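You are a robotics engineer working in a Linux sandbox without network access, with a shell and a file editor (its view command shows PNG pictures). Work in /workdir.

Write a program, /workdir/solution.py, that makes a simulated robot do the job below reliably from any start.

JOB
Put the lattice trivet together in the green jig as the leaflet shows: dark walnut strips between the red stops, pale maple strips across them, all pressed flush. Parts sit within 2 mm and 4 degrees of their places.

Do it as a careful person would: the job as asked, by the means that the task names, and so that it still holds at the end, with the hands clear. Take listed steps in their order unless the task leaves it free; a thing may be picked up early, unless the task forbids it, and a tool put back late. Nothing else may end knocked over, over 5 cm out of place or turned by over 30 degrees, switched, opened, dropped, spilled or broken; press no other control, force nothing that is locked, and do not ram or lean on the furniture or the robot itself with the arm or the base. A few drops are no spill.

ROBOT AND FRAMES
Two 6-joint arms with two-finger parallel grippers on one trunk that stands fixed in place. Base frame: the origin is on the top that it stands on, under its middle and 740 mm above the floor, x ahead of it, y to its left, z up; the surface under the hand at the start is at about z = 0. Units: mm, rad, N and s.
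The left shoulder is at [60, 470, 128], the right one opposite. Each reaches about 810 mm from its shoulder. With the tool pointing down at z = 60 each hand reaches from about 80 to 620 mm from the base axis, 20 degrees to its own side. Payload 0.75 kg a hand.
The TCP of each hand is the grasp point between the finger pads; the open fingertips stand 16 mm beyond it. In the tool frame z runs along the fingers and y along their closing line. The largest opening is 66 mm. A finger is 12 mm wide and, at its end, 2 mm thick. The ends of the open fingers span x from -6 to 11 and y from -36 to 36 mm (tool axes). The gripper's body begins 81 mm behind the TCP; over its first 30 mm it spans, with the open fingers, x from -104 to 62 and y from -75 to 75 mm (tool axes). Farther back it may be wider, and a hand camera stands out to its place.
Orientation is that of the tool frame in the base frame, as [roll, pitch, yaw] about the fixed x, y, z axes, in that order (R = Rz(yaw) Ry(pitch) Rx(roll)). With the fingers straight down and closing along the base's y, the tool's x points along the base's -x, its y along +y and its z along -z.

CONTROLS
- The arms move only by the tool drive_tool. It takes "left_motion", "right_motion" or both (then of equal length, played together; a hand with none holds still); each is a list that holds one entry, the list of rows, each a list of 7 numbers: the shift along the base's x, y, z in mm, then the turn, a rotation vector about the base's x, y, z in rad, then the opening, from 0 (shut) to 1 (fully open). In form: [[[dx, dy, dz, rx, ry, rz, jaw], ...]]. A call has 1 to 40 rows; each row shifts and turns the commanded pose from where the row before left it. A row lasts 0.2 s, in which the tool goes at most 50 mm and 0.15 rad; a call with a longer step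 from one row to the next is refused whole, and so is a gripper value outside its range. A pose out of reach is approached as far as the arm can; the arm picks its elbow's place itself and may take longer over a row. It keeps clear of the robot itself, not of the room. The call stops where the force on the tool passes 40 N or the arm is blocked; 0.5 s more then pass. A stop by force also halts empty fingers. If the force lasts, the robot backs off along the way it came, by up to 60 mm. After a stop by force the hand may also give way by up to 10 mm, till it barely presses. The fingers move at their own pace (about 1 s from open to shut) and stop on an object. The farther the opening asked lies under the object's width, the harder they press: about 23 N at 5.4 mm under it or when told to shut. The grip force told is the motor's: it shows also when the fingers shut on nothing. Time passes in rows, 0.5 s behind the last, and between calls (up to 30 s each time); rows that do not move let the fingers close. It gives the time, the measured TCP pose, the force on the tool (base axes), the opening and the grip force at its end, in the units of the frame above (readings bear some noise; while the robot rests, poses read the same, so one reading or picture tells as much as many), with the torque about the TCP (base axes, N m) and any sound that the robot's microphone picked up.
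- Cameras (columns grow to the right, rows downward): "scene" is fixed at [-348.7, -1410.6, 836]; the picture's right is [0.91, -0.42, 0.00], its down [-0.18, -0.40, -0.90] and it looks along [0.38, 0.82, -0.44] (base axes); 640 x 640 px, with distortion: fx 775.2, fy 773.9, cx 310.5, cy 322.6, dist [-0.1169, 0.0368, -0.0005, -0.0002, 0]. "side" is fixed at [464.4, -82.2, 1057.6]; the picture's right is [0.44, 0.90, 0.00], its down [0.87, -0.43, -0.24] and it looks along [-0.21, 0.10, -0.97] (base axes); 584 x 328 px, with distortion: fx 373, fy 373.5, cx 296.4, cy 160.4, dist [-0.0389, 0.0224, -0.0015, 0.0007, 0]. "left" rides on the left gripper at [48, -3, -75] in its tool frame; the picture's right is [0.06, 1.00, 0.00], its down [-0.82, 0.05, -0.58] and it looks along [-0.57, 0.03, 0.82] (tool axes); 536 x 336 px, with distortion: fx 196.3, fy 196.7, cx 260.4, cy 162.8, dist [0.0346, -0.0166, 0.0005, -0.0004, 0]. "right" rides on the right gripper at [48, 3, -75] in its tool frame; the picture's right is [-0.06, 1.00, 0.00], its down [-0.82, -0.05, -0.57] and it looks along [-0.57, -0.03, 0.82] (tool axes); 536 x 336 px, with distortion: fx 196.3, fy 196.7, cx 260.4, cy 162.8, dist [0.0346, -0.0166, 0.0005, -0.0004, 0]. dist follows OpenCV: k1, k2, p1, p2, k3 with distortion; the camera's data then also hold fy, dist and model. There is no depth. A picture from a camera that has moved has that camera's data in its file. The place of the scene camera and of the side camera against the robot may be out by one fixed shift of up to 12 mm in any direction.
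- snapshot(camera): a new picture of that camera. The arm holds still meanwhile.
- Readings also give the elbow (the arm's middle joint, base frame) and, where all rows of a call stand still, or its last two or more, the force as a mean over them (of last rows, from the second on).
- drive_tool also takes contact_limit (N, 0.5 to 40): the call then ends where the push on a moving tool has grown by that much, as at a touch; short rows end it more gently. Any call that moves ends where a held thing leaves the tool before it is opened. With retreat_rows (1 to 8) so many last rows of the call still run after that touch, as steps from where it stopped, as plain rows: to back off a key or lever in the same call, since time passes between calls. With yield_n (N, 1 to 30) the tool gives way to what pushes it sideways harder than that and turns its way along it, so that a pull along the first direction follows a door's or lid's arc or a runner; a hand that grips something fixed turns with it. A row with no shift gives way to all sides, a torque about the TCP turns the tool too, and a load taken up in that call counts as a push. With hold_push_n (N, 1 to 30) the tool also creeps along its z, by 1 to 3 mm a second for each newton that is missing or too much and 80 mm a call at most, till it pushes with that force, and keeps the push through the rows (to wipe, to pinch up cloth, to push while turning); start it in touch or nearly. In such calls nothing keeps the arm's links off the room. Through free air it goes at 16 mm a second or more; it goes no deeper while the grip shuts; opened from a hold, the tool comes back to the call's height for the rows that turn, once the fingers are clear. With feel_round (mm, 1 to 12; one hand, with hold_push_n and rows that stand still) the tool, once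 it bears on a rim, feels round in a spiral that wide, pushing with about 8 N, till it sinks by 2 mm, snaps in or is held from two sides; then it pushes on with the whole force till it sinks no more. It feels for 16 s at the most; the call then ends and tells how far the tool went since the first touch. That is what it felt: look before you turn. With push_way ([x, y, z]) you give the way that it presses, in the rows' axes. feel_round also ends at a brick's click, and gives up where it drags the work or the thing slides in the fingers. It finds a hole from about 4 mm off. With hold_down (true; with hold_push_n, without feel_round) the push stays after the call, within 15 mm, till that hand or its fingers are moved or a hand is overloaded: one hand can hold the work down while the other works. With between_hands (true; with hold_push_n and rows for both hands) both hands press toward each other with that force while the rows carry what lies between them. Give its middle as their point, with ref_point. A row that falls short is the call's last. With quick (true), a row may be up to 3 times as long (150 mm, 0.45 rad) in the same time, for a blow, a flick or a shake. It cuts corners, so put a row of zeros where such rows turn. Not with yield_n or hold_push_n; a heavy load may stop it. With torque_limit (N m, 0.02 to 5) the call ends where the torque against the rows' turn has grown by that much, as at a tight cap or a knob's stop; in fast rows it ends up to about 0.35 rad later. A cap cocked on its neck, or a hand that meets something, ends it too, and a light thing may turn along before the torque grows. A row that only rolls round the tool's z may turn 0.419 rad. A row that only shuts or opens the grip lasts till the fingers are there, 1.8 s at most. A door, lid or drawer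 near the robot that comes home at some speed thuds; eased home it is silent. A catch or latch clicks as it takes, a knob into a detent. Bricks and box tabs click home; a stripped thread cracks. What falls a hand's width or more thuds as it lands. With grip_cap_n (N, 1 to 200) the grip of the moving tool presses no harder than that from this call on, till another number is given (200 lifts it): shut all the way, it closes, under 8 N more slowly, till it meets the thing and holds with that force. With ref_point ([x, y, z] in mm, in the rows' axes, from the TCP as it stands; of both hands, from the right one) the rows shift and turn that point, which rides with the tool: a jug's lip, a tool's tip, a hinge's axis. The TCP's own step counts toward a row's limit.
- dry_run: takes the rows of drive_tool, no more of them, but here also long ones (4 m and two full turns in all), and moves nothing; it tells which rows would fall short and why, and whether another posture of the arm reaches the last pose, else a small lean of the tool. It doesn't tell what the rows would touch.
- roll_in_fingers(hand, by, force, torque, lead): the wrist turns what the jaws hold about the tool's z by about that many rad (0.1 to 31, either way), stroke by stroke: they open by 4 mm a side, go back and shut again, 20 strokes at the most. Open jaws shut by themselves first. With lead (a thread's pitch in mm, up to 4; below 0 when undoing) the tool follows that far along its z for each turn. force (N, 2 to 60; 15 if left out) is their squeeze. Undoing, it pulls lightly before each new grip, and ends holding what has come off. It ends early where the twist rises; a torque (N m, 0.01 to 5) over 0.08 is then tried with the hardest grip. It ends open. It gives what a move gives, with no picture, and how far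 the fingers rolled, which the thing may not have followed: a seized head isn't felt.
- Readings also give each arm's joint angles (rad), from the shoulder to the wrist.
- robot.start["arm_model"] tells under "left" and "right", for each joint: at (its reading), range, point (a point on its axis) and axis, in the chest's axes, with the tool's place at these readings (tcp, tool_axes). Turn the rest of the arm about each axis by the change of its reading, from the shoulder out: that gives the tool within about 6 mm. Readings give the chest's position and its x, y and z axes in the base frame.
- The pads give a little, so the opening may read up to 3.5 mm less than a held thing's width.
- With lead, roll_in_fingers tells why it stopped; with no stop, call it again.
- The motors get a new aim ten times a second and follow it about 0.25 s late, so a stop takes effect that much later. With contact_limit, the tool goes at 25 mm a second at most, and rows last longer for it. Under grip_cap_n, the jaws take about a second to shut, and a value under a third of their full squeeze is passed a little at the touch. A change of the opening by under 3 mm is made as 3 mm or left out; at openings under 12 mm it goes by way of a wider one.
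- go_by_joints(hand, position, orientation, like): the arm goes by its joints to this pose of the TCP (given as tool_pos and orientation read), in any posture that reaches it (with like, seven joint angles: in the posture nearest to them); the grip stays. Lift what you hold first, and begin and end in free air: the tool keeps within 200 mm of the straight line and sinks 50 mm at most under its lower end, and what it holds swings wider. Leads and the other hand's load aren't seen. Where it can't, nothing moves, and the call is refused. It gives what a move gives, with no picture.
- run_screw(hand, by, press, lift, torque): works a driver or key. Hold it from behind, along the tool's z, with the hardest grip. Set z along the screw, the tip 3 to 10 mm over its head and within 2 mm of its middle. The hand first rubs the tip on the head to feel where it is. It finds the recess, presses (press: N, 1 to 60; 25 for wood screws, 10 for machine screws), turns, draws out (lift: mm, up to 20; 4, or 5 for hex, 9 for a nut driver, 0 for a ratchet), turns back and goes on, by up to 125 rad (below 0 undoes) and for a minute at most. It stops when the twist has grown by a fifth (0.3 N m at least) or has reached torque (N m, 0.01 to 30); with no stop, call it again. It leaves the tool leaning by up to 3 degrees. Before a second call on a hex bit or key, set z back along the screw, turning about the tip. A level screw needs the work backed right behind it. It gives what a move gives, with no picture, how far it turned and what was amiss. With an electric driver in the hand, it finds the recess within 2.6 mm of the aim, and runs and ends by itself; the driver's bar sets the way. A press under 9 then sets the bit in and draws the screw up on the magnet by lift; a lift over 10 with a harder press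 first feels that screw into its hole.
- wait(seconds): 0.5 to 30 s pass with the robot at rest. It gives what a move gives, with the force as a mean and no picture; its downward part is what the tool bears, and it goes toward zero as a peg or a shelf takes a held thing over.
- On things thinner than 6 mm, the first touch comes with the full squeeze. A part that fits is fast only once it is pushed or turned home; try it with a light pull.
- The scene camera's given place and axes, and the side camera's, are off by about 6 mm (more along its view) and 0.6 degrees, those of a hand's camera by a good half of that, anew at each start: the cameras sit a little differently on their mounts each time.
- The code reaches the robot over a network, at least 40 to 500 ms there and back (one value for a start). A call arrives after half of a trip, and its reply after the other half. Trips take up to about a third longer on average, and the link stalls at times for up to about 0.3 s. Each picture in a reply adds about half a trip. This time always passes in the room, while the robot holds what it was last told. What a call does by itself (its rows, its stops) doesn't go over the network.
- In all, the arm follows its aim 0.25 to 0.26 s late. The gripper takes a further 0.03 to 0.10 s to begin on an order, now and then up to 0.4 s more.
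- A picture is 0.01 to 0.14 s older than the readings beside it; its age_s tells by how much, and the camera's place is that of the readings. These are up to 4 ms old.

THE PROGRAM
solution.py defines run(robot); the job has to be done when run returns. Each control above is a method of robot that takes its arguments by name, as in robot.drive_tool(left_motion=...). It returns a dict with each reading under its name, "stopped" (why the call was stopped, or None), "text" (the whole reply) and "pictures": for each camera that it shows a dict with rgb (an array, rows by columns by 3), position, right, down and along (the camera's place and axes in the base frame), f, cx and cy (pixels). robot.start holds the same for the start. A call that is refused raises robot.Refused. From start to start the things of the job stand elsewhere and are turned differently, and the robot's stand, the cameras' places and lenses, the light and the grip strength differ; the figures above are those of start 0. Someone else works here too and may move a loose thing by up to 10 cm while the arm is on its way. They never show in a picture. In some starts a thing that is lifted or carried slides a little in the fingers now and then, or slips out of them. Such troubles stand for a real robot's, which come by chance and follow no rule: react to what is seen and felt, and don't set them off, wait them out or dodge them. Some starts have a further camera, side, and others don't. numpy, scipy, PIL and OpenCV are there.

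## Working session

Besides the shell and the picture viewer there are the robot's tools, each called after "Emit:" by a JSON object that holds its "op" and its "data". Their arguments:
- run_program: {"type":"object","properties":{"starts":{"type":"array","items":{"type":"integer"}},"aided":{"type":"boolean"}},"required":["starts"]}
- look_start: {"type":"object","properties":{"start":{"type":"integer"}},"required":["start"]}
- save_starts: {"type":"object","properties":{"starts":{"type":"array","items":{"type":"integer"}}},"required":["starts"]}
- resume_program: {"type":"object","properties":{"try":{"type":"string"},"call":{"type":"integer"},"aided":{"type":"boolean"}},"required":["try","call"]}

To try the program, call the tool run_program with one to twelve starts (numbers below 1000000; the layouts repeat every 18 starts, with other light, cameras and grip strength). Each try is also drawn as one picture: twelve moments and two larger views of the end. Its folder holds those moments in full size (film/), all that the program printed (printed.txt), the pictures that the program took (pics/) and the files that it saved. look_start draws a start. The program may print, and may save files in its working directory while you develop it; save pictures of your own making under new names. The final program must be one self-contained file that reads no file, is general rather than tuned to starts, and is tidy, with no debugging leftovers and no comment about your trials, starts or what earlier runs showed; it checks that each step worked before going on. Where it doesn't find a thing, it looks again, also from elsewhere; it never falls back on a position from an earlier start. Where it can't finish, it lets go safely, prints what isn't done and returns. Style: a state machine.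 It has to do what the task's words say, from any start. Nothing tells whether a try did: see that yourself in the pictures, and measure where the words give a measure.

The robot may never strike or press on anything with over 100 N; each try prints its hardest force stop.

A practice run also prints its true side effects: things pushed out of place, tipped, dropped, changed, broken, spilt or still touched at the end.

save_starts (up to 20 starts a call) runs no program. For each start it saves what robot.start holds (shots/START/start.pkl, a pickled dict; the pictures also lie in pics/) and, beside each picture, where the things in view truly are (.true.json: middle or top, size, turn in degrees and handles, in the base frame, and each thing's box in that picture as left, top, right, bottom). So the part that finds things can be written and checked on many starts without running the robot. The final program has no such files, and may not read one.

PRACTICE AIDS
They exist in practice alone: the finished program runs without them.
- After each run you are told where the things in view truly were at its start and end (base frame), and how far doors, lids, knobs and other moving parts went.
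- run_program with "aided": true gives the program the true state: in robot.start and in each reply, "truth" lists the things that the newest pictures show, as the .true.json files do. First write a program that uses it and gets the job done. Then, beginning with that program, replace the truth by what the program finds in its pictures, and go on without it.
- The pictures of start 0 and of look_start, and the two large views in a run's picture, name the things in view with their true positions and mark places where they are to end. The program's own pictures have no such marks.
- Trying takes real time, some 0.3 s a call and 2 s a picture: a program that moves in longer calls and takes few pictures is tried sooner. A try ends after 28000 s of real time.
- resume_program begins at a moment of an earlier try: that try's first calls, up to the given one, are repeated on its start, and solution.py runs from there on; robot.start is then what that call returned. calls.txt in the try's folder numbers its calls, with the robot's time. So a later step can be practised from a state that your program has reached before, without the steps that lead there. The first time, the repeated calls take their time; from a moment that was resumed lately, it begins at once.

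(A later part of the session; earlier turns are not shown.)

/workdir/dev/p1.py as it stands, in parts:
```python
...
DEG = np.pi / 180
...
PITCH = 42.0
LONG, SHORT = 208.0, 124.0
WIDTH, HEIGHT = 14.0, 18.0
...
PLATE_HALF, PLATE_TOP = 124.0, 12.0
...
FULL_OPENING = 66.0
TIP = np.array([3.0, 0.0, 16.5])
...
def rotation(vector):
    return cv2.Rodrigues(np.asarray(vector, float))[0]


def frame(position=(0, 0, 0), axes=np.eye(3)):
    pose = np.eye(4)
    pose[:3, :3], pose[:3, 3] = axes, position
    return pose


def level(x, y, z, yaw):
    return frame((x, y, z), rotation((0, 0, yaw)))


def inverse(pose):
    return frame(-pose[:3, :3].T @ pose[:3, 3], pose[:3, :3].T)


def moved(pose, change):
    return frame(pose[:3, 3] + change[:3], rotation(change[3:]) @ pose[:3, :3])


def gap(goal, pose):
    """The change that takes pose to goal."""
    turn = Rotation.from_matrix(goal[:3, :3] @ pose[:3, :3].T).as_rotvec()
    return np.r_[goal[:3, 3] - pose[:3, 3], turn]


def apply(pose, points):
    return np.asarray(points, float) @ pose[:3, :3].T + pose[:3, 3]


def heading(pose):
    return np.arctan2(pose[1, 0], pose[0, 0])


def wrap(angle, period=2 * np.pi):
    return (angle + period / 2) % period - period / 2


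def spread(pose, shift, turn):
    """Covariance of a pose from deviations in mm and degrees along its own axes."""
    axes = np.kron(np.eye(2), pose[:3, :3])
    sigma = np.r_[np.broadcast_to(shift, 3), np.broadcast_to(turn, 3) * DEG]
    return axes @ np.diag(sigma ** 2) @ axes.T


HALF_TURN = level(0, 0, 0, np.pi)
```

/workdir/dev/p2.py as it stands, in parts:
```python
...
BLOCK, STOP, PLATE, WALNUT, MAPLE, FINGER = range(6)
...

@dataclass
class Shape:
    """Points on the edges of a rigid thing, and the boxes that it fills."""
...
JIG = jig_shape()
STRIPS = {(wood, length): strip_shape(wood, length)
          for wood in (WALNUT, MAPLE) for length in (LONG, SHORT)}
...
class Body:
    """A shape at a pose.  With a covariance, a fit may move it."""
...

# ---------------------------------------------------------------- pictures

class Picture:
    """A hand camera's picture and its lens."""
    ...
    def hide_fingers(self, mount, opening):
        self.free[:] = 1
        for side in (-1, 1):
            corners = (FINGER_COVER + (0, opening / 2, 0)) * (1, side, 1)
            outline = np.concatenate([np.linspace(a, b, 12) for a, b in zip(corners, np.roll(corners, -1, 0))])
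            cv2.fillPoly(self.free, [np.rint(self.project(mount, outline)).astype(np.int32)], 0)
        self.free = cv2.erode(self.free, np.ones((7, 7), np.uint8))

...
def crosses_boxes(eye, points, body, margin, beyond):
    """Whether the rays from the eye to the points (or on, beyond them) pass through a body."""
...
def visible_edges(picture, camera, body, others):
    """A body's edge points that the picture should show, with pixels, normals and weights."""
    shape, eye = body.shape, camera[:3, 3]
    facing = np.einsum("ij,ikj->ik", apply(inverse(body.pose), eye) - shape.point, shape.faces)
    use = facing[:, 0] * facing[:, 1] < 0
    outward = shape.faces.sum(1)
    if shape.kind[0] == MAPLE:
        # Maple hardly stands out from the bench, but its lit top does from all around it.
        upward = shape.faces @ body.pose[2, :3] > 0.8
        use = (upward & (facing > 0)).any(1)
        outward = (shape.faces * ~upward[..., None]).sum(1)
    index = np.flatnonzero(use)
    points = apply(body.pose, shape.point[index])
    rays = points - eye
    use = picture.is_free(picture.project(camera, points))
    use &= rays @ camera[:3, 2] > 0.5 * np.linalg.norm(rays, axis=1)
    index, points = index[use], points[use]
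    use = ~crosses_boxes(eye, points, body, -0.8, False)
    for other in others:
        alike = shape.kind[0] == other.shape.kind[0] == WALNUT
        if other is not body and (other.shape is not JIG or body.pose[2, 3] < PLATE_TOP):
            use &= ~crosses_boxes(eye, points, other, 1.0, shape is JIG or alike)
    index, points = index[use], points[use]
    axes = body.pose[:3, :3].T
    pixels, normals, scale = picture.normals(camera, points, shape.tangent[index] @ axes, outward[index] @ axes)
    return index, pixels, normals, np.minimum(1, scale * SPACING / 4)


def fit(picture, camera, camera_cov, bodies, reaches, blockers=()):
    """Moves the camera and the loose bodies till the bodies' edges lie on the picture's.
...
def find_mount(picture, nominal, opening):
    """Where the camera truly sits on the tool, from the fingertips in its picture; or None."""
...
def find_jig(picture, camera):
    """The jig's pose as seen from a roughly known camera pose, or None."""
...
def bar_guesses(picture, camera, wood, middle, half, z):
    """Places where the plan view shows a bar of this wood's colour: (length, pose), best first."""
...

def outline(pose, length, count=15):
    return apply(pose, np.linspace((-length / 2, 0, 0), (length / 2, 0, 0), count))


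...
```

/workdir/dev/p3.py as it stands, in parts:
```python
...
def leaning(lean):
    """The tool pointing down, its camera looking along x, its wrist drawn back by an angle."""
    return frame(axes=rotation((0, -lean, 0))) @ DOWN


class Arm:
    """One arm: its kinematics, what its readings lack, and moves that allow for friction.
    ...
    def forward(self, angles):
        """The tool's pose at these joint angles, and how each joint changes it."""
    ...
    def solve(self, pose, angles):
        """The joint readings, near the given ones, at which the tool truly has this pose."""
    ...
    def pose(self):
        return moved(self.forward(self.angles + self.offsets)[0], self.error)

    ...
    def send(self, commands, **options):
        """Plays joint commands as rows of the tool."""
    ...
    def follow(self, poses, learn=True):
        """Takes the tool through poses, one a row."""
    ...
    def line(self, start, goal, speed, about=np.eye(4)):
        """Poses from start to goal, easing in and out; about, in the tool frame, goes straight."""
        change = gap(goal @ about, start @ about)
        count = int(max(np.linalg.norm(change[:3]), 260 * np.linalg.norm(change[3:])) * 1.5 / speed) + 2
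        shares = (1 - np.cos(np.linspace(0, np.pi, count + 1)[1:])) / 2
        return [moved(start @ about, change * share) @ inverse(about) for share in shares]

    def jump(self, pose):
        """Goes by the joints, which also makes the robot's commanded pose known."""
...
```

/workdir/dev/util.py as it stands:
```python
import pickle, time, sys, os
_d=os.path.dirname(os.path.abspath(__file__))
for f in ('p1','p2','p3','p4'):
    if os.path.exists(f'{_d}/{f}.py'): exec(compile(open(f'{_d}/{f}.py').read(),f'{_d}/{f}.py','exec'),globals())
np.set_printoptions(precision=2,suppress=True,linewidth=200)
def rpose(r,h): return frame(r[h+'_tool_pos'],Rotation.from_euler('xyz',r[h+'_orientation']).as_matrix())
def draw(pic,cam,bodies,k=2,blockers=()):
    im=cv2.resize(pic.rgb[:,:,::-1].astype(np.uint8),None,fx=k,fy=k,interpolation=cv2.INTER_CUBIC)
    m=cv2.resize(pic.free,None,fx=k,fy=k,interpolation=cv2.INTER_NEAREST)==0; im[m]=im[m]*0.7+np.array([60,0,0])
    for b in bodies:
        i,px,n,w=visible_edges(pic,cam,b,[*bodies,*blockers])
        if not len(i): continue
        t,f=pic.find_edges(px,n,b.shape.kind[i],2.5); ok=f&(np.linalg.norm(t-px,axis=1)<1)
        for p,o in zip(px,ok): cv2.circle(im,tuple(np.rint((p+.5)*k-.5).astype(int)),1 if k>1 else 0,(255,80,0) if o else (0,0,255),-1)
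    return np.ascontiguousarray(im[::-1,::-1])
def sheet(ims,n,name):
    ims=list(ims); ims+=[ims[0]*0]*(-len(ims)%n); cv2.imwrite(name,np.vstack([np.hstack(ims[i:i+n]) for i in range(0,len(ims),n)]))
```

View /workdir/runs/006_start0/film.png

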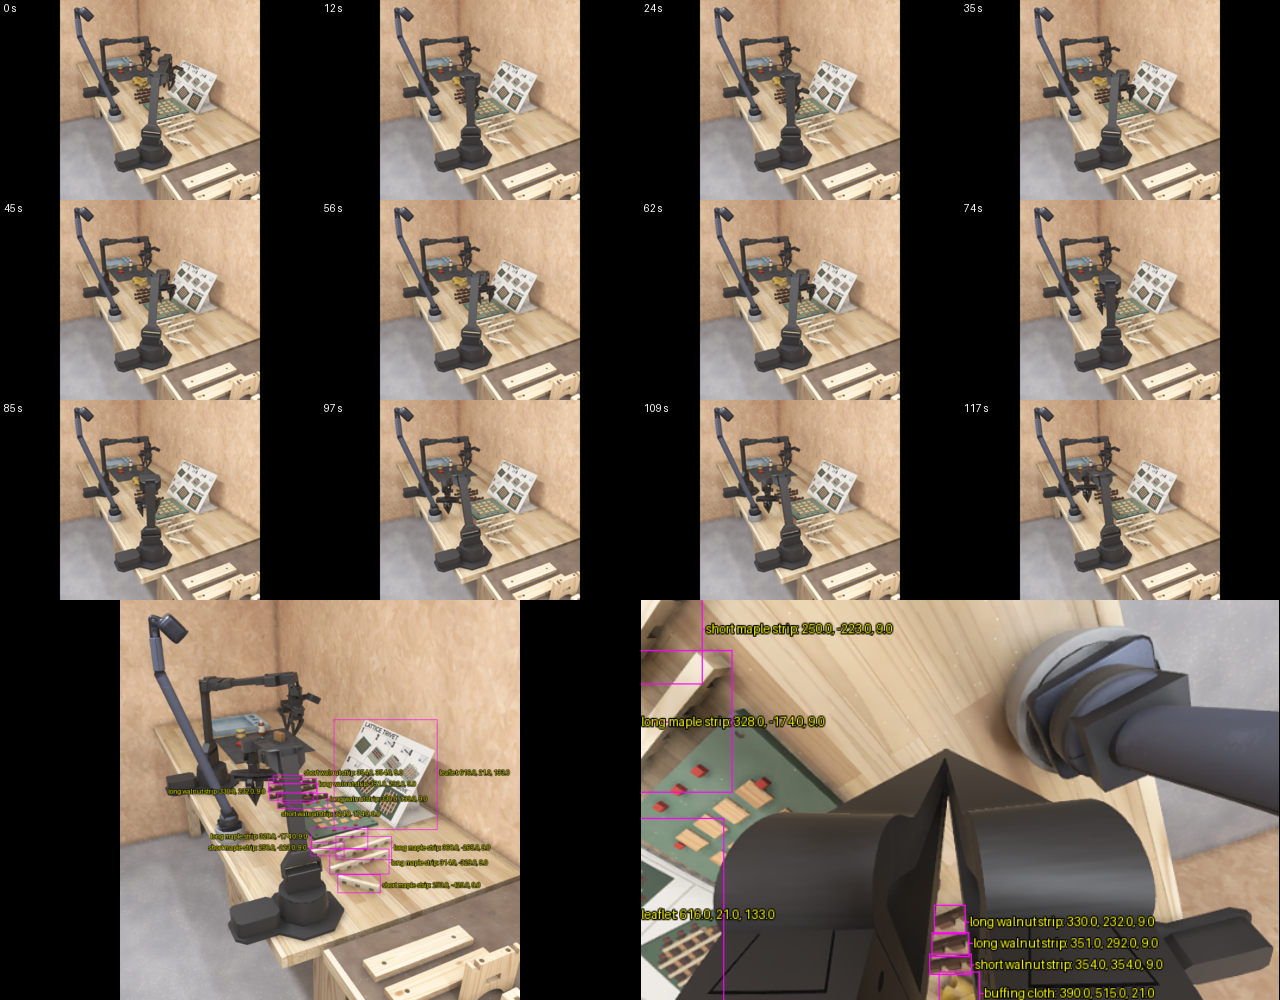

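```bash
cd /workdir/dev; sed -i 's/self.command = self.angles + self.lag\[:, 0\]\n                raise/XX/' p3.py; cat > probe2.py <<'E'


def run(robot):
    np.set_printoptions(precision=1,suppress=True,linewidth=200)
    arms={h:Arm(robot,h) for h in ('left','right')}
    l=arms['left']; l.jump(level(260,450,200,0)@leaning(0))
    a=arms['right']; s=a.side
    r=a.jump(level(200,s*150,150,0)@leaning(0))
    def dry(T):
        c=a.forward(a.command)[0]; up=T.copy(); up[2,3]=150
        r=robot.dry_run(right_motion=[[[*map(float,gap(up,c)),0.3],[*map(float,gap(T,up)),0.3]]])
        return r
    for x,y,yaw in [(75,-40,60),(75,-60,90),(90,-60,90),(105,-60,90),(120,-60,90),(90,-20,90),(105,-20,90),(120,-20,90),(105,0,90),(100,0,0),(130,0,0),(160,0,0),(80,-180,0),(60,-150,0),(110,-376,0),(140,-376,0),(170,-376,0),(200,-470,0),(230,-470,0),(260,-470,0),(200,-470,90),(230,-470,90),(230,-470,-90),(470,-50,90),(490,-50,90)]:
        r=dry(level(x,y,21,yaw*DEG)@leaning(0)); print(x,y,yaw,r['text'].replace('\n',' | ')[:330])
    print(r.keys())
    a.opening=0
    top=level(170,s*60,70,-s*60*DEG)@leaning(0)
    a.follow(a.line(a.pose,top,30))
    try:
        for z in (45,35,28,22,16,10,4,-2,-8,-14,-20,-26,-14,-2,10,22,35,60):
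            goal=top.copy(); goal[2,3]=z; want=a.solve(goal,a.angles)
            c=want+a.lag[:,0]; a.send([(a.command+c)/2,c,c,c])
            print('z',z,a.pose[:3,3],'lag',(a.command-a.angles)*1e3,'F',a.force,'JtF',np.round(a.forward(a.angles)[1][:3].T@a.force/100,1))
    except Stopped as e: print('stopped',e)
    a.follow(a.line(a.pose,top,30))
E
cat p1.py p2.py p3.py probe2.py > ../solution.py
```

```text
(no output)
```

Emit:
{"op": "run_program", "data": {"starts": [0,26], "aided": true}}

```text
start 0: the program ran to its end; ended at 27 s after 39 calls; force stops 1, the hardest at 44 N; side effects: none; picture: runs/007_start0/film.png
truly, at the start (base frame, mm): long walnut strip middle [330.0, 139.0, 9.0], turned 0.0 degrees; long walnut strip middle [330.0, 232.0, 9.0], turned 5.0 degrees; long walnut strip middle [351.0, 292.0, 9.0], turned -1.0 degrees; short walnut strip middle [324.0, 174.0, 9.0], turned -3.0 degrees; short walnut strip middle [354.0, 354.0, 9.0], turned -9.0 degrees; long maple strip middle [328.0, -174.0, 9.0], turned 1.0 degrees; long maple strip middle [368.0, -265.0, 9.0], turned 5.0 degrees; long maple strip middle [314.0, -329.0, 9.0], turned 2.0 degrees; short maple strip middle [250.0, -223.0, 9.0], turned -180.0 degrees; short maple strip middle [253.0, -429.0, 9.0], turned 129.0 degrees; leaflet middle [616.0, 21.0, 133.0], turned -86.0 degrees; buffing cloth middle [390.0, 515.0, 21.0], its own corners [[401.0, 512.0, 1.0], [413.0, 589.0, 1.0], [316.0, 529.0, 1.0], [355.0, 395.0, 10.0]], 19% lying open
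truly, at the end (base frame, mm): long walnut strip middle [330.0, 139.0, 9.0], turned 0.0 degrees; long walnut strip middle [330.0, 232.0, 9.0], turned 5.0 degrees; long walnut strip middle [351.0, 292.0, 9.0], turned -1.0 degrees; short walnut strip middle [324.0, 174.0, 9.0], turned -3.0 degrees; short walnut strip middle [354.0, 354.0, 9.0], turned -9.0 degrees; long maple strip middle [328.0, -174.0, 9.0], turned 1.0 degrees; long maple strip middle [368.0, -265.0, 9.0], turned 5.0 degrees; long maple strip middle [314.0, -329.0, 9.0], turned 2.0 degrees; short maple strip middle [250.0, -223.0, 9.0], turned -180.0 degrees; short maple strip middle [253.0, -429.0, 9.0], turned 129.0 degrees; buffing cloth middle [390.0, 515.0, 21.0], its own corners [[401.0, 512.0, 1.0], [413.0, 589.0, 1.0], [316.0, 529.0, 1.0], [355.0, 395.0, 10.0]], 19% lying open; leaflet middle [616.0, 21.0, 133.0], turned -86.0 degrees

230 -470 0 every row is in reach
260 -470 0 every row is in reach
200 -470 90 right hand would fall short: row 2 (row 2: the arm would meet the robot's body; short by 83.0 mm and 0.0 rad; no clear posture reaches the last pose from here)
230 -470 90 right hand would fall short: row 2 (row 2: the arm would meet the robot's body; short by 19.0 mm and 0.0 rad; no clear posture reaches the last pose from here; it does with the tool turned by [-0.192, 0.192, 0.0] rad about the base axes)
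230 -470 -90 right hand would fall short: row 2 (row 2: the arm would meet the robot's body; short by 15.0 mm and 0.0 rad; no clear posture reaches the last pose from here; it does with the tool turned by [0.0, 0.262, 0.0] rad about the base axes)
470 -50 90 right hand would fall short: row 1, 2 (row 1: the arm is stretched; short by 26.0 mm and 0.14 rad; another posture of the arm reaches the last pose)
490 -50 90 right hand would fall short: row 1, 2 (row 1: the arm is stretched; short by 42.0 mm and 0.209 rad; no clear posture reaches the last pose from here; it does with the tool turned by [0.192, -0.192, 0.0] rad about the base axes)
dict_keys(['stopped', 'text', 'right hand would fall short', 'truth', 'pictures'])
z 45 [169.4 -58.3  50.8] lag [-5.1 -7.  -1.1  3.4 -3.5 -2.2] F [-0.4  0.9  2.1] JtF [ 2.6 -9.5 -8.2  1.1 -1.6 -0. ]
z 35 [169.6 -57.6  41.6] lag [-5.1 -7.   2.1  3.4 -5.8 -2.2] F [-0.5  0.   2.6] JtF [  2.1 -11.   -6.4   0.8   0.2  -0. ]
z 28 [169.5 -57.6  33.6] lag [-5.1 -9.3  1.9  3.4 -5.3 -2.2] F [-0.9  0.4  1.8] JtF [ 4.1 -7.8 -5.2  1.7 -0.3 -0. ]
z 22 [169.6 -57.4  28.8] lag [-5.1 -6.   1.3  3.4 -5.  -2.2] F [-0.3  0.1  2.4] JtF [  1.3 -10.3  -6.3   0.5  -0.1  -0. ]
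z 16 [169.5 -57.8  21.4] lag [-5.1 -9.4  1.2  3.4 -5.5 -2.3] F [0.  0.8 2.3] JtF [  0.9 -10.6  -8.7   0.3  -1.6  -0. ]
z 10 [169.7 -56.9  16.8] lag [-5.1 -7.5  3.8  3.4 -7.  -2.3] F [0.5 0.9 5.2] JtF [ -1.1 -23.3 -16.8  -0.4  -2.1  -0. ]
z 4 [169.8 -56.5  16.8] lag [ -5.1   3.6   8.9   3.5 -21.2  -2.3] F [-0.9 -2.6 15.7] JtF [  0.9 -64.1 -30.    0.3   5.1   0. ]
z -2 [169.7 -56.9  16.6] lag [ -5.1  17.    9.7   3.5 -33.4  -2.3] F [-2.4 -7.6 26.2] JtF [   1.6 -103.1  -37.7    0.6   15.1    0. ]
z -8 [169.8 -56.7  16.4] lag [ -5.1  28.7  13.    3.5 -46.4  -2.3] F [ -2.8 -10.5  34.6] JtF [   0.  -135.8  -48.6    0.    20.5    0. ]
stopped stopped in row 2 (right hand): the force on the tool passed its limit at 44 N (the readings are from after the stop); the commanded pose is now the measured one

start 26: the program ran to its end; ended at 28 s after 39 calls; force stops 1, the hardest at 45 N; side effects: none; picture: runs/007_start26/film.png
truly, at the start (base frame, mm): long walnut strip middle [363.0, 203.0, 9.0], turned -4.0 degrees; long walnut strip middle [278.0, 284.0, 9.0], turned 2.0 degrees; long walnut strip middle [416.0, 335.0, 9.0], turned 1.0 degrees; short walnut strip middle [357.0, 246.0, 9.0], turned -2.0 degrees; short walnut strip middle [442.0, 417.0, 9.0], turned 25.0 degrees; long maple strip middle [341.0, -127.0, 9.0], turned 0.0 degrees; long maple strip middle [357.0, -225.0, 9.0], turned 2.0 degrees; long maple strip middle [359.0, -263.0, 9.0], turned 2.0 degrees; short maple strip middle [382.0, -172.0, 9.0], turned 9.0 degrees; short maple strip middle [350.0, -337.0, 9.0], turned -27.0 degrees; leaflet middle [622.0, 53.0, 133.0], turned -89.0 degrees
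truly, at the end (base frame, mm): long walnut strip middle [363.0, 203.0, 9.0], turned -4.0 degrees; long walnut strip middle [278.0, 284.0, 9.0], turned 2.0 degrees; long walnut strip middle [416.0, 335.0, 9.0], turned 1.0 degrees; short walnut strip middle [357.0, 246.0, 9.0], turned -2.0 degrees; short walnut strip middle [442.0, 417.0, 9.0], turned 25.0 degrees; long maple strip middle [341.0, -127.0, 9.0], turned 0.0 degrees; long maple strip middle [357.0, -225.0, 9.0], turned 2.0 degrees; long maple strip middle [359.0, -263.0, 9.0], turned 2.0 degrees; short maple strip middle [382.0, -172.0, 9.0], turned 9.0 degrees; short maple strip middle [350.0, -337.0, 9.0], turned -27.0 degrees; buffing cloth middle [390.0, 565.0, 21.0], its own corners [[401.0, 562.0, 1.0], [413.0, 639.0, 1.0], [316.0, 579.0, 1.0], [355.0, 445.0, 10.0]], 19% lying open
 row is in reach
230 -470 0 every row is in reach
260 -470 0 every row is in reach
200 -470 90 right hand would fall short: row 2 (row 2: the arm would meet the robot's body; short by 83.0 mm and 0.0 rad; no clear posture reaches the last pose from here)
230 -470 90 right hand would fall short: row 2 (row 2: the arm would meet the robot's body; short by 14.0 mm and 0.0 rad; no clear posture reaches the last pose from here; it does with the tool turned by [-0.192, 0.192, 0.0] rad about the base axes)
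230 -470 -90 right hand would fall short: row 2 (row 2: the arm would meet the robot's body; short by 8.0 mm and 0.0 rad; no clear posture reaches the last pose from here; it does with the tool turned by [0.0, 0.262, 0.0] rad about the base axes)
470 -50 90 right hand would fall short: row 1, 2 (row 1: the arm is stretched; short by 26.0 mm and 0.14 rad; another posture of the arm reaches the last pose)
490 -50 90 right hand would fall short: row 1, 2 (row 1: the arm is stretched; short by 41.0 mm and 0.209 rad; no clear posture reaches the last pose from here; it does with the tool turned by [0.192, -0.192, 0.0] rad about the base axes)
dict_keys(['stopped', 'text', 'right hand would fall short', 'truth', 'pictures'])
z 45 [169.5 -58.2  51. ] lag [-0.7 -8.2 -2.2  2.4 -4.2 -5.7] F [-0.1  0.6  2.2] JtF [ 1.1 -9.8 -7.8  0.5 -1.1 -0. ]
z 35 [169.7 -57.4  43.3] lag [-0.7 -4.1  0.   2.4 -6.5 -5.7] F [0.3 1.  2.5] JtF [ -0.1 -11.6 -10.2  -0.   -2.1  -0. ]
z 28 [169.8 -57.1  35.5] lag [-0.7 -6.4  0.9  2.4 -6.1 -5.7] F [-0.1  0.3  2.1] JtF [ 0.7 -9.2 -6.4  0.3 -0.6 -0. ]
z 22 [169.8 -57.2  29. ] lag [-0.7 -7.1  0.3  2.4 -5.7 -5.7] F [0.3 0.8 2.6] JtF [ -0.4 -11.9  -9.7  -0.1  -1.7  -0. ]
z 16 [169.9 -56.8  22.6] lag [-0.7 -8.5  1.3  2.4 -5.3 -5.7] F [0.3 0.3 2.7] JtF [ -0.9 -11.9  -8.2  -0.3  -0.8  -0. ]
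z 10 [170.1 -56.   16.5] lag [-0.7 -9.7  2.8  2.4 -3.7 -5.7] F [0.6 0.7 2.4] JtF [ -1.7 -11.2  -9.1  -0.6  -1.7  -0. ]
z 4 [170.  -56.5  14.3] lag [ -0.7  -2.5   6.    2.4 -17.   -5.7] F [ 0.4 -1.7 12.9] JtF [ -3.5 -53.4 -27.   -1.3   2.9   0. ]
z -2 [170.4 -56.2  14.8] lag [ -0.7  12.8   5.8   4.4 -24.2  -5.7] F [-0.7 -5.6 21.8] JtF [ -3.3 -87.  -35.   -1.2  10.5   0. ]
z -8 [170.3 -56.5  14.3] lag [ -0.7  24.5   8.1   4.4 -38.2  -5.7] F [-1.5 -9.  31. ] JtF [  -3.7 -122.3  -45.5   -1.4   17.1    0. ]
stopped stopped in row 3 (right hand): the force on the tool passed its limit at 45 N (the readings are from after the stop); the commanded pose is now the measured one
```

```bash
cd /workdir; cat runs/007_start0/printed.txt | cut -c1-400
```

```text
75 -40 60 right hand would fall short: row 2 (row 2: the arm would meet the robot's body; short by 46.0 mm and 0.0 rad; no clear posture reaches the last pose from here)
75 -60 90 right hand would fall short: row 2 (row 2: the arm would meet the robot's body; short by 11.0 mm and 0.0 rad; no clear posture reaches the last pose from here; it does with the tool turned by [0.0, 0.262, 0.0] rad about the base axes)
90 -60 90 every row is in reach
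105 -60 90 every row is in reach
120 -60 90 every row is in reach
90 -20 90 right hand would fall short: row 2 (row 2: the arm would meet the robot's body; short by 35.0 mm and 0.0 rad; no clear posture reaches the last pose from here; it does with the tool turned by [0.0, 0.524, 0.0] rad about the base axes)
105 -20 90 every row is in reach
120 -20 90 every row is in reach
105 0 90 every row is in reach
100 0 0 every row is in reach
130 0 0 every row is in reach
160 0 0 every row is in reach
80 -180 0 every row is in reach
60 -150 0 every row is in reach
110 -376 0 right hand would fall short: row 2 (row 2: the arm would meet the robot's body; short by 87.0 mm and 0.0 rad; no clear posture reaches the last pose from here)
140 -376 0 right hand would fall short: row 2 (row 2: the arm would meet the robot's body; short by 82.0 mm and 0.0 rad; no clear posture reaches the last pose from here)
170 -376 0 right hand would fall short: row 2 (row 2: the arm would meet the robot's body; short by 81.0 mm and 0.0 rad; no clear posture reaches the last pose from here)
200 -470 0 every row is in reach
230 -470 0 every row is in reach
260 -470 0 every row is in reach
200 -470 90 right hand would fall short: row 2 (row 2: the arm would meet the robot's body; short by 83.0 mm and 0.0 rad; no clear posture reaches the last pose from here)
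230 -470 90 right hand would fall short: row 2 (row 2: the arm would meet the robot's body; short by 19.0 mm and 0.0 rad; no clear posture reaches the last pose from here; it does with the tool turned by [-0.192, 0.192, 0.0] rad about the base axes)
230 -470 -90 right hand would fall short: row 2 (row 2: the arm would meet the robot's body; short by 15.0 mm and 0.0 rad; no clear posture reaches the last pose from here; it does with the tool turned by [0.0, 0.262, 0.0] rad about the base axes)
470 -50 90 right hand would fall short: row 1, 2 (row 1: the arm is stretched; short by 26.0 mm and 0.14 rad; another posture of the arm reaches the last pose)
490 -50 90 right hand would fall short: row 1, 2 (row 1: the arm is stretched; short by 42.0 mm and 0.209 rad; no clear posture reaches the last pose from here; it does with the tool turned by [0.192, -0.192, 0.0] rad about the base axes)
dict_keys(['stopped', 'text', 'right hand would fall short', 'truth', 'pictures'])
z 45 [169.4 -58.3  50.8] lag [-5.1 -7.  -1.1  3.4 -3.5 -2.2] F [-0.4  0.9  2.1] JtF [ 2.6 -9.5 -8.2  1.1 -1.6 -0. ]
z 35 [169.6 -57.6  41.6] lag [-5.1 -7.   2.1  3.4 -5.8 -2.2] F [-0.5  0.   2.6] JtF [  2.1 -11.   -6.4   0.8   0.2  -0. ]
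z 28 [169.5 -57.6  33.6] lag [-5.1 -9.3  1.9  3.4 -5.3 -2.2] F [-0.9  0.4  1.8] JtF [ 4.1 -7.8 -5.2  1.7 -0.3 -0. ]
z 22 [169.6 -57.4  28.8] lag [-5.1 -6.   1.3  3.4 -5.  -2.2] F [-0.3  0.1  2.4] JtF [  1.3 -10.3  -6.3   0.5  -0.1  -0. ]
z 16 [169.5 -57.8  21.4] lag [-5.1 -9.4  1.2  3.4 -5.5 -2.3] F [0.  0.8 2.3] JtF [  0.9 -10.6  -8.7   0.3  -1.6  -0. ]
z 10 [169.7 -56.9  16.8] lag [-5.1 -7.5  3.8  3.4 -7.  -2.3] F [0.5 0.9 5.2] JtF [ -1.1 -23.3 -16.8  -0.4  -2.1  -0. ]
z 4 [169.8 -56.5  16.8] lag [ -5.1   3.6   8.9   3.5 -21.2  -2.3] F [-0.9 -2.6 15.7] JtF [  0.9 -64.1 -30.    0.3   5.1   0. ]
z -2 [169.7 -56.9  16.6] lag [ -5.1  17.    9.7   3.5 -33.4  -2.3] F [-2.4 -7.6 26.2] JtF [   1.6 -103.1  -37.7    0.6   15.1    0. ]
z -8 [169.8 -56.7  16.4] lag [ -5.1  28.7  13.    3.5 -46.4  -2.3] F [ -2.8 -10.5  34.6] JtF [   0.  -135.8  -48.6    0.    20.5    0. ]
stopped stopped in row 2 (right hand): the force on the tool passed its limit at 44 N (the readings are from after the stop); the commanded pose is now the measured one
```

```bash
cd /workdir/dev; cat > t7.py <<'E'
from util import *
for s in (20,22):
    log=pickle.load(open(f'../runs/005_start{s}/log.pkl','rb')); st=log[0][1]
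    for h in('left','right'):
        n0=inverse(rpose(st,h))@Picture(st['pictures'][h]).read_pose
        G=np.array([gap(Picture(e[3]['pictures'][h]).read_pose@inverse(n0),rpose(e[2],h))*[1,1,1,1e3,1e3,1e3] for e in log if e[0]=='snap' and e[1]==h])
        print(s,h,G.mean(0),G.std(0),abs(G).max(0))
print(st['pictures']['left']['position'],st['pictures']['left']['right'])
print([e[3]['text'] for e in log if e[0]=='snap'][0])
E
python t7.py
```

```text
20 left [ 0.05 -0.1  -0.2  -0.85  0.24  0.63] [0.48 0.5  0.46 0.9  2.7  1.3 ] [1.17 1.03 1.18 2.46 6.07 3.81]
20 right [ 0.54  0.17 -0.5   0.03 -0.62 -1.82] [0.45 0.43 0.45 1.23 2.17 1.78] [1.25 1.01 1.61 3.36 6.57 6.09]
22 left [ 0.19  0.02 -0.44 -0.17 -0.24 -0.5 ] [0.39 0.52 0.41 1.18 0.97 2.41] [1.04 1.31 1.19 2.86 2.3  6.04]
22 right [-0.    0.04 -0.43  0.62 -1.16 -0.21] [0.45 0.35 0.46 1.24 1.51 1.84] [0.89 0.83 1.48 3.57 5.98 4.87]
[303.4  35.4 283.7] [-0.05  1.    0.02]
taken
```

```bash
cd /workdir/dev; cat > p3.py <<'E'


# ---------------------------------------------------------------- arms

JOINTS = [0, 1, 3, 4, 5, 6]
STIFFNESS = np.array([60.0, 310.0, 300.0, 60.0, 60.0, 30.0]) * 1000
ROW_SHIFT, ROW_TURN = 48.0, 0.14
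REACH = 585.0


class Stopped(Exception):
    """A move could not be made to its end."""


def fingers_at(pose, lean=0.0):
    """The tool with its fingertips at a pose: pointing down, looking along x, its wrist drawn back by lean."""
    return pose @ frame(axes=rotation((0, -lean, 0)) @ np.diag([-1.0, 1.0, -1.0])) @ frame(-TIP)


def raised(pose, height):
    return frame((0, 0, height)) @ pose


class Arm:
    """One arm: its kinematics, what its readings lack, and moves that allow for friction.

    A joint comes to rest short of its command by a sag and by a dead band against the
    way it went.  Both are learnt from each free move and added to the next.
    """

    def __init__(self, robot, hand):
        self.robot, self.hand = robot, hand
        model, chest = robot.start["arm_model"][hand], np.array(robot.start["chest position"])
        self.points = np.array(model["point"])[JOINTS] + chest
        self.axes = np.array(model["axis"])[JOINTS]
        self.axes /= np.linalg.norm(self.axes, axis=1)[:, None]
        self.home = np.array(model["at"])[JOINTS]
        self.home_pose = frame(model["tcp"] + chest, Rotation.from_matrix(np.array(model["tool_axes"]).T).as_matrix())
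        self.shoulder = self.points[1]
        self.side = np.sign(self.shoulder[1])
        self.offsets, self.error = np.zeros(6), np.zeros(6)
        self.lag = np.array([[0, 4], [-12, 9], [-9, 6], [0, 2], [0, 2], [0, 4]]) * 1e-3
        self.lag_cov = np.tile(np.diag([5e-3, 1.5e-3]) ** 2, (6, 1, 1))
        self.way = np.zeros(6)
        self.take(robot.start)
        self.command, self.opening = self.angles, FULL_OPENING
        self.read_mount = inverse(self.read_pose) @ Picture(robot.start["pictures"][hand]).read_pose
        self.mount = None

    def take(self, reply):
        self.angles = np.array(reply[self.hand + "_joint angles"])[JOINTS]
        self.width = reply[self.hand + "_width"]
        self.force = np.array(reply[self.hand + "_ft_force"])
        self.read_pose = frame(reply[self.hand + "_tool_pos"],
                               Rotation.from_euler("xyz", reply[self.hand + "_orientation"]).as_matrix())

    def picture(self):
        """A new picture of the hand camera.  Its place tells how far the arm has crept."""
        picture = Picture(self.robot.snapshot(camera=self.hand)["pictures"][self.hand])
        now = picture.read_pose @ inverse(self.read_mount)
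        self.angles = self.angles + np.linalg.solve(self.forward(self.angles)[1], gap(now, self.read_pose))
        self.read_pose = now
        if self.mount is not None:
            picture.hide_fingers(self.mount, self.width)
        return picture

    def forward(self, angles):
        """The tool's pose at these joint angles, and how each joint changes it."""
        chain, points, axes = np.eye(4), [], []
        for point, axis, angle in zip(self.points, self.axes, angles - self.home):
            points.append(apply(chain, point))
            axes.append(chain[:3, :3] @ axis)
            turn = rotation(axis * angle)
            chain = chain @ frame(point - turn @ point, turn)
        pose = chain @ self.home_pose
        return pose, np.hstack([np.cross(axes, pose[:3, 3] - points), axes]).T

    def solve(self, pose, angles):
        """The joint readings, near the given ones, at which the tool truly has this pose."""
        goal, angles = moved(pose, -self.error), angles + self.offsets
        for _ in range(40):
            there, slopes = self.forward(angles)
            step = np.linalg.solve(slopes, gap(goal, there))
            angles = angles + step / max(1, abs(step).max() / 0.3)
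            if abs(step).max() < 1e-4:
                return angles - self.offsets
        raise Stopped("the pose is out of reach")

    @property
    def pose(self):
        return moved(self.forward(self.angles + self.offsets)[0], self.error)

    def wrist(self, pose):
        """Where the wrist lies from the shoulder at this pose of the tool."""
        return pose[:3, 3] - 200 * pose[:3, 2] - self.shoulder

    def stretch(self, pose):
        return np.linalg.norm(self.wrist(pose))

    def bearing(self, point):
        return np.arctan2(point[1] - self.shoulder[1], point[0] - self.shoulder[0])

    def twist(self, pose):
        """The camera's heading, counted from straight away from the shoulder."""
        return wrap(heading(pose @ HALF_TURN) - self.bearing(pose[:3, 3]))

    def within_reach(self, pose):
        """The pose, shifted toward or away from the shoulder as far as need be."""
        wrist = self.wrist(pose)
        out = np.linalg.norm(wrist[:2])
        wanted = np.clip(out, 240, np.sqrt((REACH - 20) ** 2 - wrist[2] ** 2))
        return frame(np.r_[wrist[:2] * (wanted / out - 1), 0]) @ pose

    def line(self, start, goal, speed, about=np.eye(4)):
        """Poses from start to goal that ease in and out.  The frame about, on the tool, goes straight."""
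        turn = self.twist(goal) + self.bearing(goal[:3, 3]) - self.twist(start) - self.bearing(start[:3, 3])
        turn = np.array([0, 0, 0, 0, 0, turn])
        rest = gap(moved(goal @ about, -turn), start @ about)
        count = int(max(np.linalg.norm(rest[:3]), 260 * np.linalg.norm((rest + turn)[3:])) * 1.5 / speed) + 2
        shares = (1 - np.cos(np.linspace(0, np.pi, count + 1)[1:])) / 2
        return [moved(moved(start @ about, rest * share), turn * share) @ inverse(about) for share in shares]

    def route(self, goals, speed=35.0, about=np.eye(4)):
        starts = [self.pose, *goals]
        return [pose for start, goal in zip(starts, goals) for pose in self.line(start, goal, speed, about)]

    def rows(self, commands):
        poses = [self.forward(command)[0] for command in (self.command, *commands)]
        return [gap(pose, last) for last, pose in zip(poses, poses[1:])]

    def can_follow(self, poses):
        """Asks the robot whether the tool can pass through these poses."""
        commands = [self.angles]
        try:
            for pose in poses:
                commands.append(self.solve(pose, commands[-1]))
        except Stopped:
            return False
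        chosen = np.unique(np.linspace(1, len(poses), 36).round().astype(int))
        rows = [[*map(float, row), self.opening / FULL_OPENING] for row in self.rows([commands[i] for i in chosen])]
        text = self.robot.dry_run(**{self.hand + "_motion": [rows]})["text"]
        if "fall short" in text: print("   dry:", text[:200])  #DBG
        return "fall short" not in text

    def send(self, commands):
        """Plays joint commands as rows of the tool."""
        rows = []
        for step in self.rows(commands):
            parts = int(max(np.linalg.norm(step[:3]) / ROW_SHIFT, np.linalg.norm(step[3:]) / ROW_TURN)) + 1
            rows += [[*map(float, step / parts), self.opening / FULL_OPENING]] * parts
        self.command = commands[-1]
        for first in range(0, len(rows), 40):
            reply = self.robot.drive_tool(**{self.hand + "_motion": [rows[first:first + 40]]})
            self.take(reply)
            if reply["stopped"]:
                self.command = self.angles
                raise Stopped(reply["stopped"])

    def follow(self, poses, free=True):
        """Takes the tool through poses, one a row; free tells that it ends without touching."""
        start = angles = self.angles
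        commands, driven = [], np.zeros(6, bool)
        for pose in poses:
            goal = self.solve(pose, angles)
            going = abs(goal - angles) > 1.2e-3
            self.way = np.where(going, np.sign(goal - angles), self.way)
            angles = np.where(going, goal, angles)
            driven |= going
            commands.append(np.where(driven, goal + self.lag[:, 0] + 0.85 * self.way * self.lag[:, 1], self.command))
        self.send(commands)
        self.lag_cov[:, 0, 0] += (0.5e-3 + 0.01 * np.linalg.norm(self.angles - start)) ** 2
        self.lag_cov[:, 1, 1] += 0.2e-3 ** 2
        for j in np.flatnonzero(driven & free):
            row = np.array([1, self.way[j]])
            gain = self.lag_cov[j] @ row / (row @ self.lag_cov[j] @ row + 2e-3 ** 2)
            self.lag[j] += gain * (self.command[j] - self.angles[j] - row @ self.lag[j])
            self.lag_cov[j] -= np.outer(gain, row @ self.lag_cov[j])

    def go(self, *goals, speed=35.0, free=True):
        self.follow(self.route(goals, speed), free)

    def jump(self, pose):
        """Goes by the joints, which also makes the robot's commanded pose known."""
        self.command = self.solve(pose, self.angles) + self.lag[:, 0]
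        goal = self.forward(self.command)[0]
        self.take(self.robot.go_by_joints(hand=self.hand, position=goal[:3, 3].tolist(),
                                          orientation=Rotation.from_matrix(goal[:3, :3]).as_euler("xyz").tolist(),
                                          like=np.insert(self.command, 2, 0).tolist()))

    def set_opening(self, opening):
        if opening != self.opening:
            self.opening = opening
            self.send([self.command])

    def push(self, *forces):
        """Presses straight down from where the tool stands, with one force (N) a row."""
        yielding = -self.forward(self.angles)[1][2] / STIFFNESS
        self.send([self.angles + self.lag[:, 0] + force * yielding for force in forces])
E
cat > p4.py <<'E'


# ---------------------------------------------------------------- the bench

WOOD_NAMES = {WALNUT: "walnut", MAPLE: "maple"}


class Strip(Body):
    """A strip of the kit at a pose."""

    def __init__(self, wood, length, pose, cov=None):
        super().__init__(STRIPS[wood, length], pose, cov)
        self.wood, self.length = wood, length

    def at(self, pose, cov=None):
        return Strip(self.wood, self.length, pose, cov)

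    def facing(self, direction):
        """The strip's pose, turned end for end if its x points against a direction."""
        return self.pose if self.pose[:3, 0] @ direction > 0 else self.pose @ HALF_TURN

    def line(self):
        return apply(self.pose, np.linspace((-self.length / 2, 0, 0), (self.length / 2, 0, 0), 15))

    def distance(self, points):
        """How far points lie from the strip's middle line, seen from above."""
        local = apply(inverse(level(*self.pose[:3, 3], heading(self.pose))), points)
        return np.hypot(np.maximum(abs(local[..., 0]) - self.length / 2, 0), local[..., 1])

    def miss(self, goal):
        """Where its two ends lie from those of a goal pose: along, across and up."""
        ends = np.array([[-self.length / 2, 0, 0], [self.length / 2, 0, 0]])
        return apply(inverse(goal) @ self.facing(goal[:3, 0]), ends) - ends


@dataclass(frozen=True)
class Slot:
    """The place of one strip in the jig."""
    wood: int
    row: int

    @property
    def length(self):
        return LONG if abs(self.row) < 2 else SHORT

    def strip(self, jig):
        offset = self.row * PITCH
        x, y, yaw = (offset, 0, np.pi / 2) if self.wood == WALNUT else (0, offset, 0)
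        return Strip(self.wood, self.length, jig @ level(x, y, HEIGHT / 2, yaw))

    def __str__(self):
        return f"{'long' if self.length == LONG else 'short'} {WOOD_NAMES[self.wood]} strip in row {self.row:+d}"


# The leaflet's steps, in its order.
STEPS = [[Slot(wood, row) for row in rows] for wood in (WALNUT, MAPLE) for rows in ((0, -1, 1), (-2, 2))]


class Bench:
    """What is known of the jig and the strips, and the looks that tell it."""

    def __init__(self, arms):
        self.arms = arms
        self.jig = None
        self.sightings = []
        self.loose = []
        self.filled = []

    def calibrate(self, arm, tool):
        """Adds a sighting of the tool in the jig's frame; refits all joint offsets and the jig's place."""
        for other, _, earlier in self.sightings:
            if other is arm and np.linalg.norm(gap(tool, earlier) * (1, 1, 1, 200, 200, 200)) < 60:
                return
        self.sightings.append((arm, arm.angles, tool))
        prior = np.diag(np.r_[np.tile([1, 1.5, 1.5, 3, 3, 3], 2) * DEG, 1e3, 1e3, 10] ** -2.0)
        weight = np.array([1.2, 1.2, 1.2, 0.25 * DEG, 0.25 * DEG, 0.25 * DEG]) ** -2
        for _ in range(4):
            information = prior.copy()
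            pull = -prior @ np.concatenate([a.offsets for a in self.arms] + [np.zeros(3)])
            for seen_by, angles, seen in self.sightings:
                pose, slopes = seen_by.forward(angles + seen_by.offsets)
                x, y, _ = pose[:3, 3] - self.jig[:3, 3]
                rows = np.zeros((6, 15))
                first = 6 * self.arms.index(seen_by)
                rows[:, first:first + 6] = slopes
                rows[[0, 1, 0, 1, 5], [12, 13, 14, 14, 14]] = -1, -1, y, -x, -1
                information += rows.T @ (rows * weight[:, None])
                pull += rows.T @ (weight * gap(self.jig @ seen, pose))
            change = np.linalg.solve(information, pull)
            for i, each in enumerate(self.arms):
                each.offsets = each.offsets + change[6 * i:6 * i + 6]
            self.jig = moved(self.jig, np.r_[change[12:14], 0, 0, 0, change[14]])

    def sight_jig(self, arm, picture):
        """Searches a whole picture for the jig and calibrates by it; tells whether it was there."""
        seen = find_jig(picture, arm.pose @ arm.mount)
        if seen is not None:
            seen = seen if seen[0, 0] > 0 else seen @ HALF_TURN
            if self.jig is None:
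                self.jig = level(*seen[:2, 3], PLATE_TOP, heading(seen))
            self.calibrate(arm, inverse(seen) @ arm.pose)
        return seen is not None

    def fixed(self):
        return [Body(JIG, self.jig)] + [slot.strip(self.jig) for slot in self.filled]

    def look(self, arm, held=None):
        """Takes a picture and, where it shows enough of the jig, corrects the arm's pose by it.

        A held strip is given at its pose in the tool frame.  Returns the picture and the camera's pose.
        """
        picture = arm.picture()
        arm.error = np.zeros(6)
        bodies, tool = self.fixed(), arm.pose
        blockers = self.loose + ([held.at(tool @ held.pose)] if held else [])
        camera, cov = fit(picture, tool @ arm.mount, spread(tool, 2.5, 0.7), bodies, (7, 5, 3, 2.5), blockers)
        if bodies[0].support > 0.7 and bodies[0].shown > 60:
            arm.error = gap(camera @ inverse(arm.mount), tool)
        DEBUG.look(self, arm, picture, camera, bodies, blockers)  #DBG
        return picture, arm.pose @ arm.mount

    def spot(self, picture, camera, wood, middle, half):
        """Notes the loose strips of one wood that a picture shows from end to end; returns them."""
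        seen = []
        for strip in find_strips(picture, camera, wood, middle, half, self.fixed()):
            x, y, _ = abs(apply(inverse(self.jig), strip.line())).T
            behind = apply(inverse(self.jig), strip.pose[:3, 3])[0] > PLATE_HALF and y.max() < 240
            if np.maximum(x, y).min() > PLATE_HALF and not behind:
                self.loose = [s for s in self.loose if s.distance(strip.line()).min() > 10] + [strip]
                seen.append(strip)
        DEBUG.show(picture, camera, seen, "spot")  #DBG
        return seen
E
python - <<'E'
s=open('p2.py').read()
a=s.index('def outline(pose')
s=s[:a]+'''def refit(picture, camera, strip, others):
    """Fits a loose strip to a picture, from the best of a few starts along its length."""
    near = picture.focal[0] / np.linalg.norm(strip.pose[:3, 3] - camera[:3, 3])
    doubt = np.sqrt(strip.pose[:3, 0] @ strip.cov[:3, :3] @ strip.pose[:3, 0])
    trials = []
    for shift in (0, -doubt, doubt, -2 * doubt, 2 * doubt):
        trial = strip.at(strip.pose @ frame((shift, 0, 0)), strip.cov)
        fit(picture, camera, None, [trial], (3 + 4 * near, 3 + 2 * near, 3, 2.5), others)
        trials.append(trial)
        if trial.support < 0.4 or trial.is_clear():
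            break
    return max(trials, key=lambda trial: trial.support + 0.2 * sum(trial.ends))


def find_strips(picture, camera, wood, middle, half, others):
    """The strips of one wood that stand on the bench around a place and show from end to end."""
    found, tried = [], []
    for length, pose in bar_guesses(picture, camera, wood, middle, half, HEIGHT / 2):
        guess = Strip(wood, length, pose, spread(pose, (6, 5, 2.5), (0.5, 0.8, 3)))
        if any(np.mean(strip.distance(guess.line()) < 11) > 0.25 for strip in found):
            continue
        if any(other.length == length and other.distance(guess.line()).max() < 14 for other in tried):
            continue
        tried.append(guess)
        strip = refit(picture, camera, guess, [*others, *found])
        if strip.is_clear():
            found.append(strip)
        if len(tried) > len(found) + 8:
            break
    return found
'''
s=s.replace("use = ~crosses_boxes(eye, points, body, -0.8, False)","use = ~crosses_boxes(eye, points, body, -0.8, shape.kind[0] == WALNUT)")
s=s.replace("if other is not body and (other.shape is not JIG or body.pose[2, 3] < PLATE_TOP):","if other is not body:")
p4=open('p4.py').read()
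a=p4.index('class Strip(Body)'); b=p4.index('@dataclass(frozen=True)')
strip=p4[a:b].rstrip()+'''

    def is_clear(self):
        """Whether the last fit found the strip beyond doubt."""
        return all(self.ends) and self.support > 0.8 and self.shown > 40


'''
p4=p4[:a]+p4[b:]
s=s.replace("\n# ---------------------------------------------------------------- pictures", "\n"+strip+"# ---------------------------------------------------------------- pictures").replace("@dataclass\nclass Body","@dataclass(eq=False)\nclass Body")
open('p2.py','w').write(s); open('p4.py','w').write(p4)
E
sed -i "s/for f in ('p1','p2','p3','p4'):/for f in ('p1','p2','p3','p4','p5'):/" util.py
cat > t3.py <<'E'
from util import *
class DEBUG:
    look=show=staticmethod(lambda *a,**k:None)
class R: pass
for s in map(int,sys.argv[1:]):
    log=pickle.load(open(f'../runs/005_start{s}/log.pkl','rb'))
    st=log[0][1]; ims=[]; rb=R(); rb.start=st; arms={h:Arm(rb,h) for h in('left','right')}; B=Bench(list(arms.values()))
    th=list({(t['name'],tuple(t['centre'])):t for t in st['truth'] if 'strip' in t['name']}.values())
    for h,a in arms.items(): a.mount=find_mount(Picture(st['pictures'][h]),a.read_mount,a.width)
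    S=[];cnt={'left':0,'right':0}
    for e in log:
        if e[0]=='snap': cnt[e[1]]+=1; S.append((cnt[e[1]],*e[1:]))
    def load(h,r,sn): rb.snapshot=lambda camera:sn; arms[h].take(r); arms[h].error*=0
    for i,h,r,sn in S:
        if i in (11,12,13,14): load(h,r,sn); B.sight_jig(arms[h],arms[h].picture())
    print('jig',B.jig[:3,3],heading(B.jig)/DEG,[a.offsets/DEG for a in B.arms])
    for i,h,r,sn in S:
        if i in(2,3) or i>10: continue
        load(h,r,sn); a=arms[h]; B.loose=[]; p,cam=B.look(a); T=a.pose
        wood=WALNUT if h=='left' else MAPLE
        t=time.time(); f=B.spot(p,cam,wood,T[:3,3]-40*T[:3,0],280 if T[2,3]>150 else 160)
        print(s,h,i,T[:3,3],'err',a.error*[1,1,1,57,57,57],round(time.time()-t,2))
        for b in f:
            c=min(th,key=lambda t:np.linalg.norm(np.array(t['centre'])-b.pose[:3,3]))
            print('    ',b.length,c['size'][0],b.pose[:3,3]-c['centre'],round(wrap(heading(b.pose)/DEG-c['yaw'],180),1),'pitch',round(b.pose[2,0]/DEG,1),round(b.support,2),b.shown)
        ims.append(draw(p,cam,f,k=1))
    sheet(ims,4,f'../tmp/m{s}.png')
E
python t3.py 20 22 26 29
```

```text
jig [274.44 -16.49  12.  ] 0.437310558521316 [array([-0.46,  0.01,  0.52, -0.81,  0.19,  0.87]), array([ 1.45,  1.16, -0.72, -3.99, -0.89,  0.93])]Traceback (most recent call last):
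  File "/workdir/dev/t3.py", line 19, in <module>
    load(h,r,sn); a=arms[h]; B.loose=[]; p,cam=B.look(a); T=a.pose
                                               ~~~~~~^^^
  File "/workdir/dev/p4.py", line 91, in look
    DEBUG.look(self, arm, picture, camera, bodies, blockers)  #DBG
    ^^^^^
NameError: name 'DEBUG' is not defined
```

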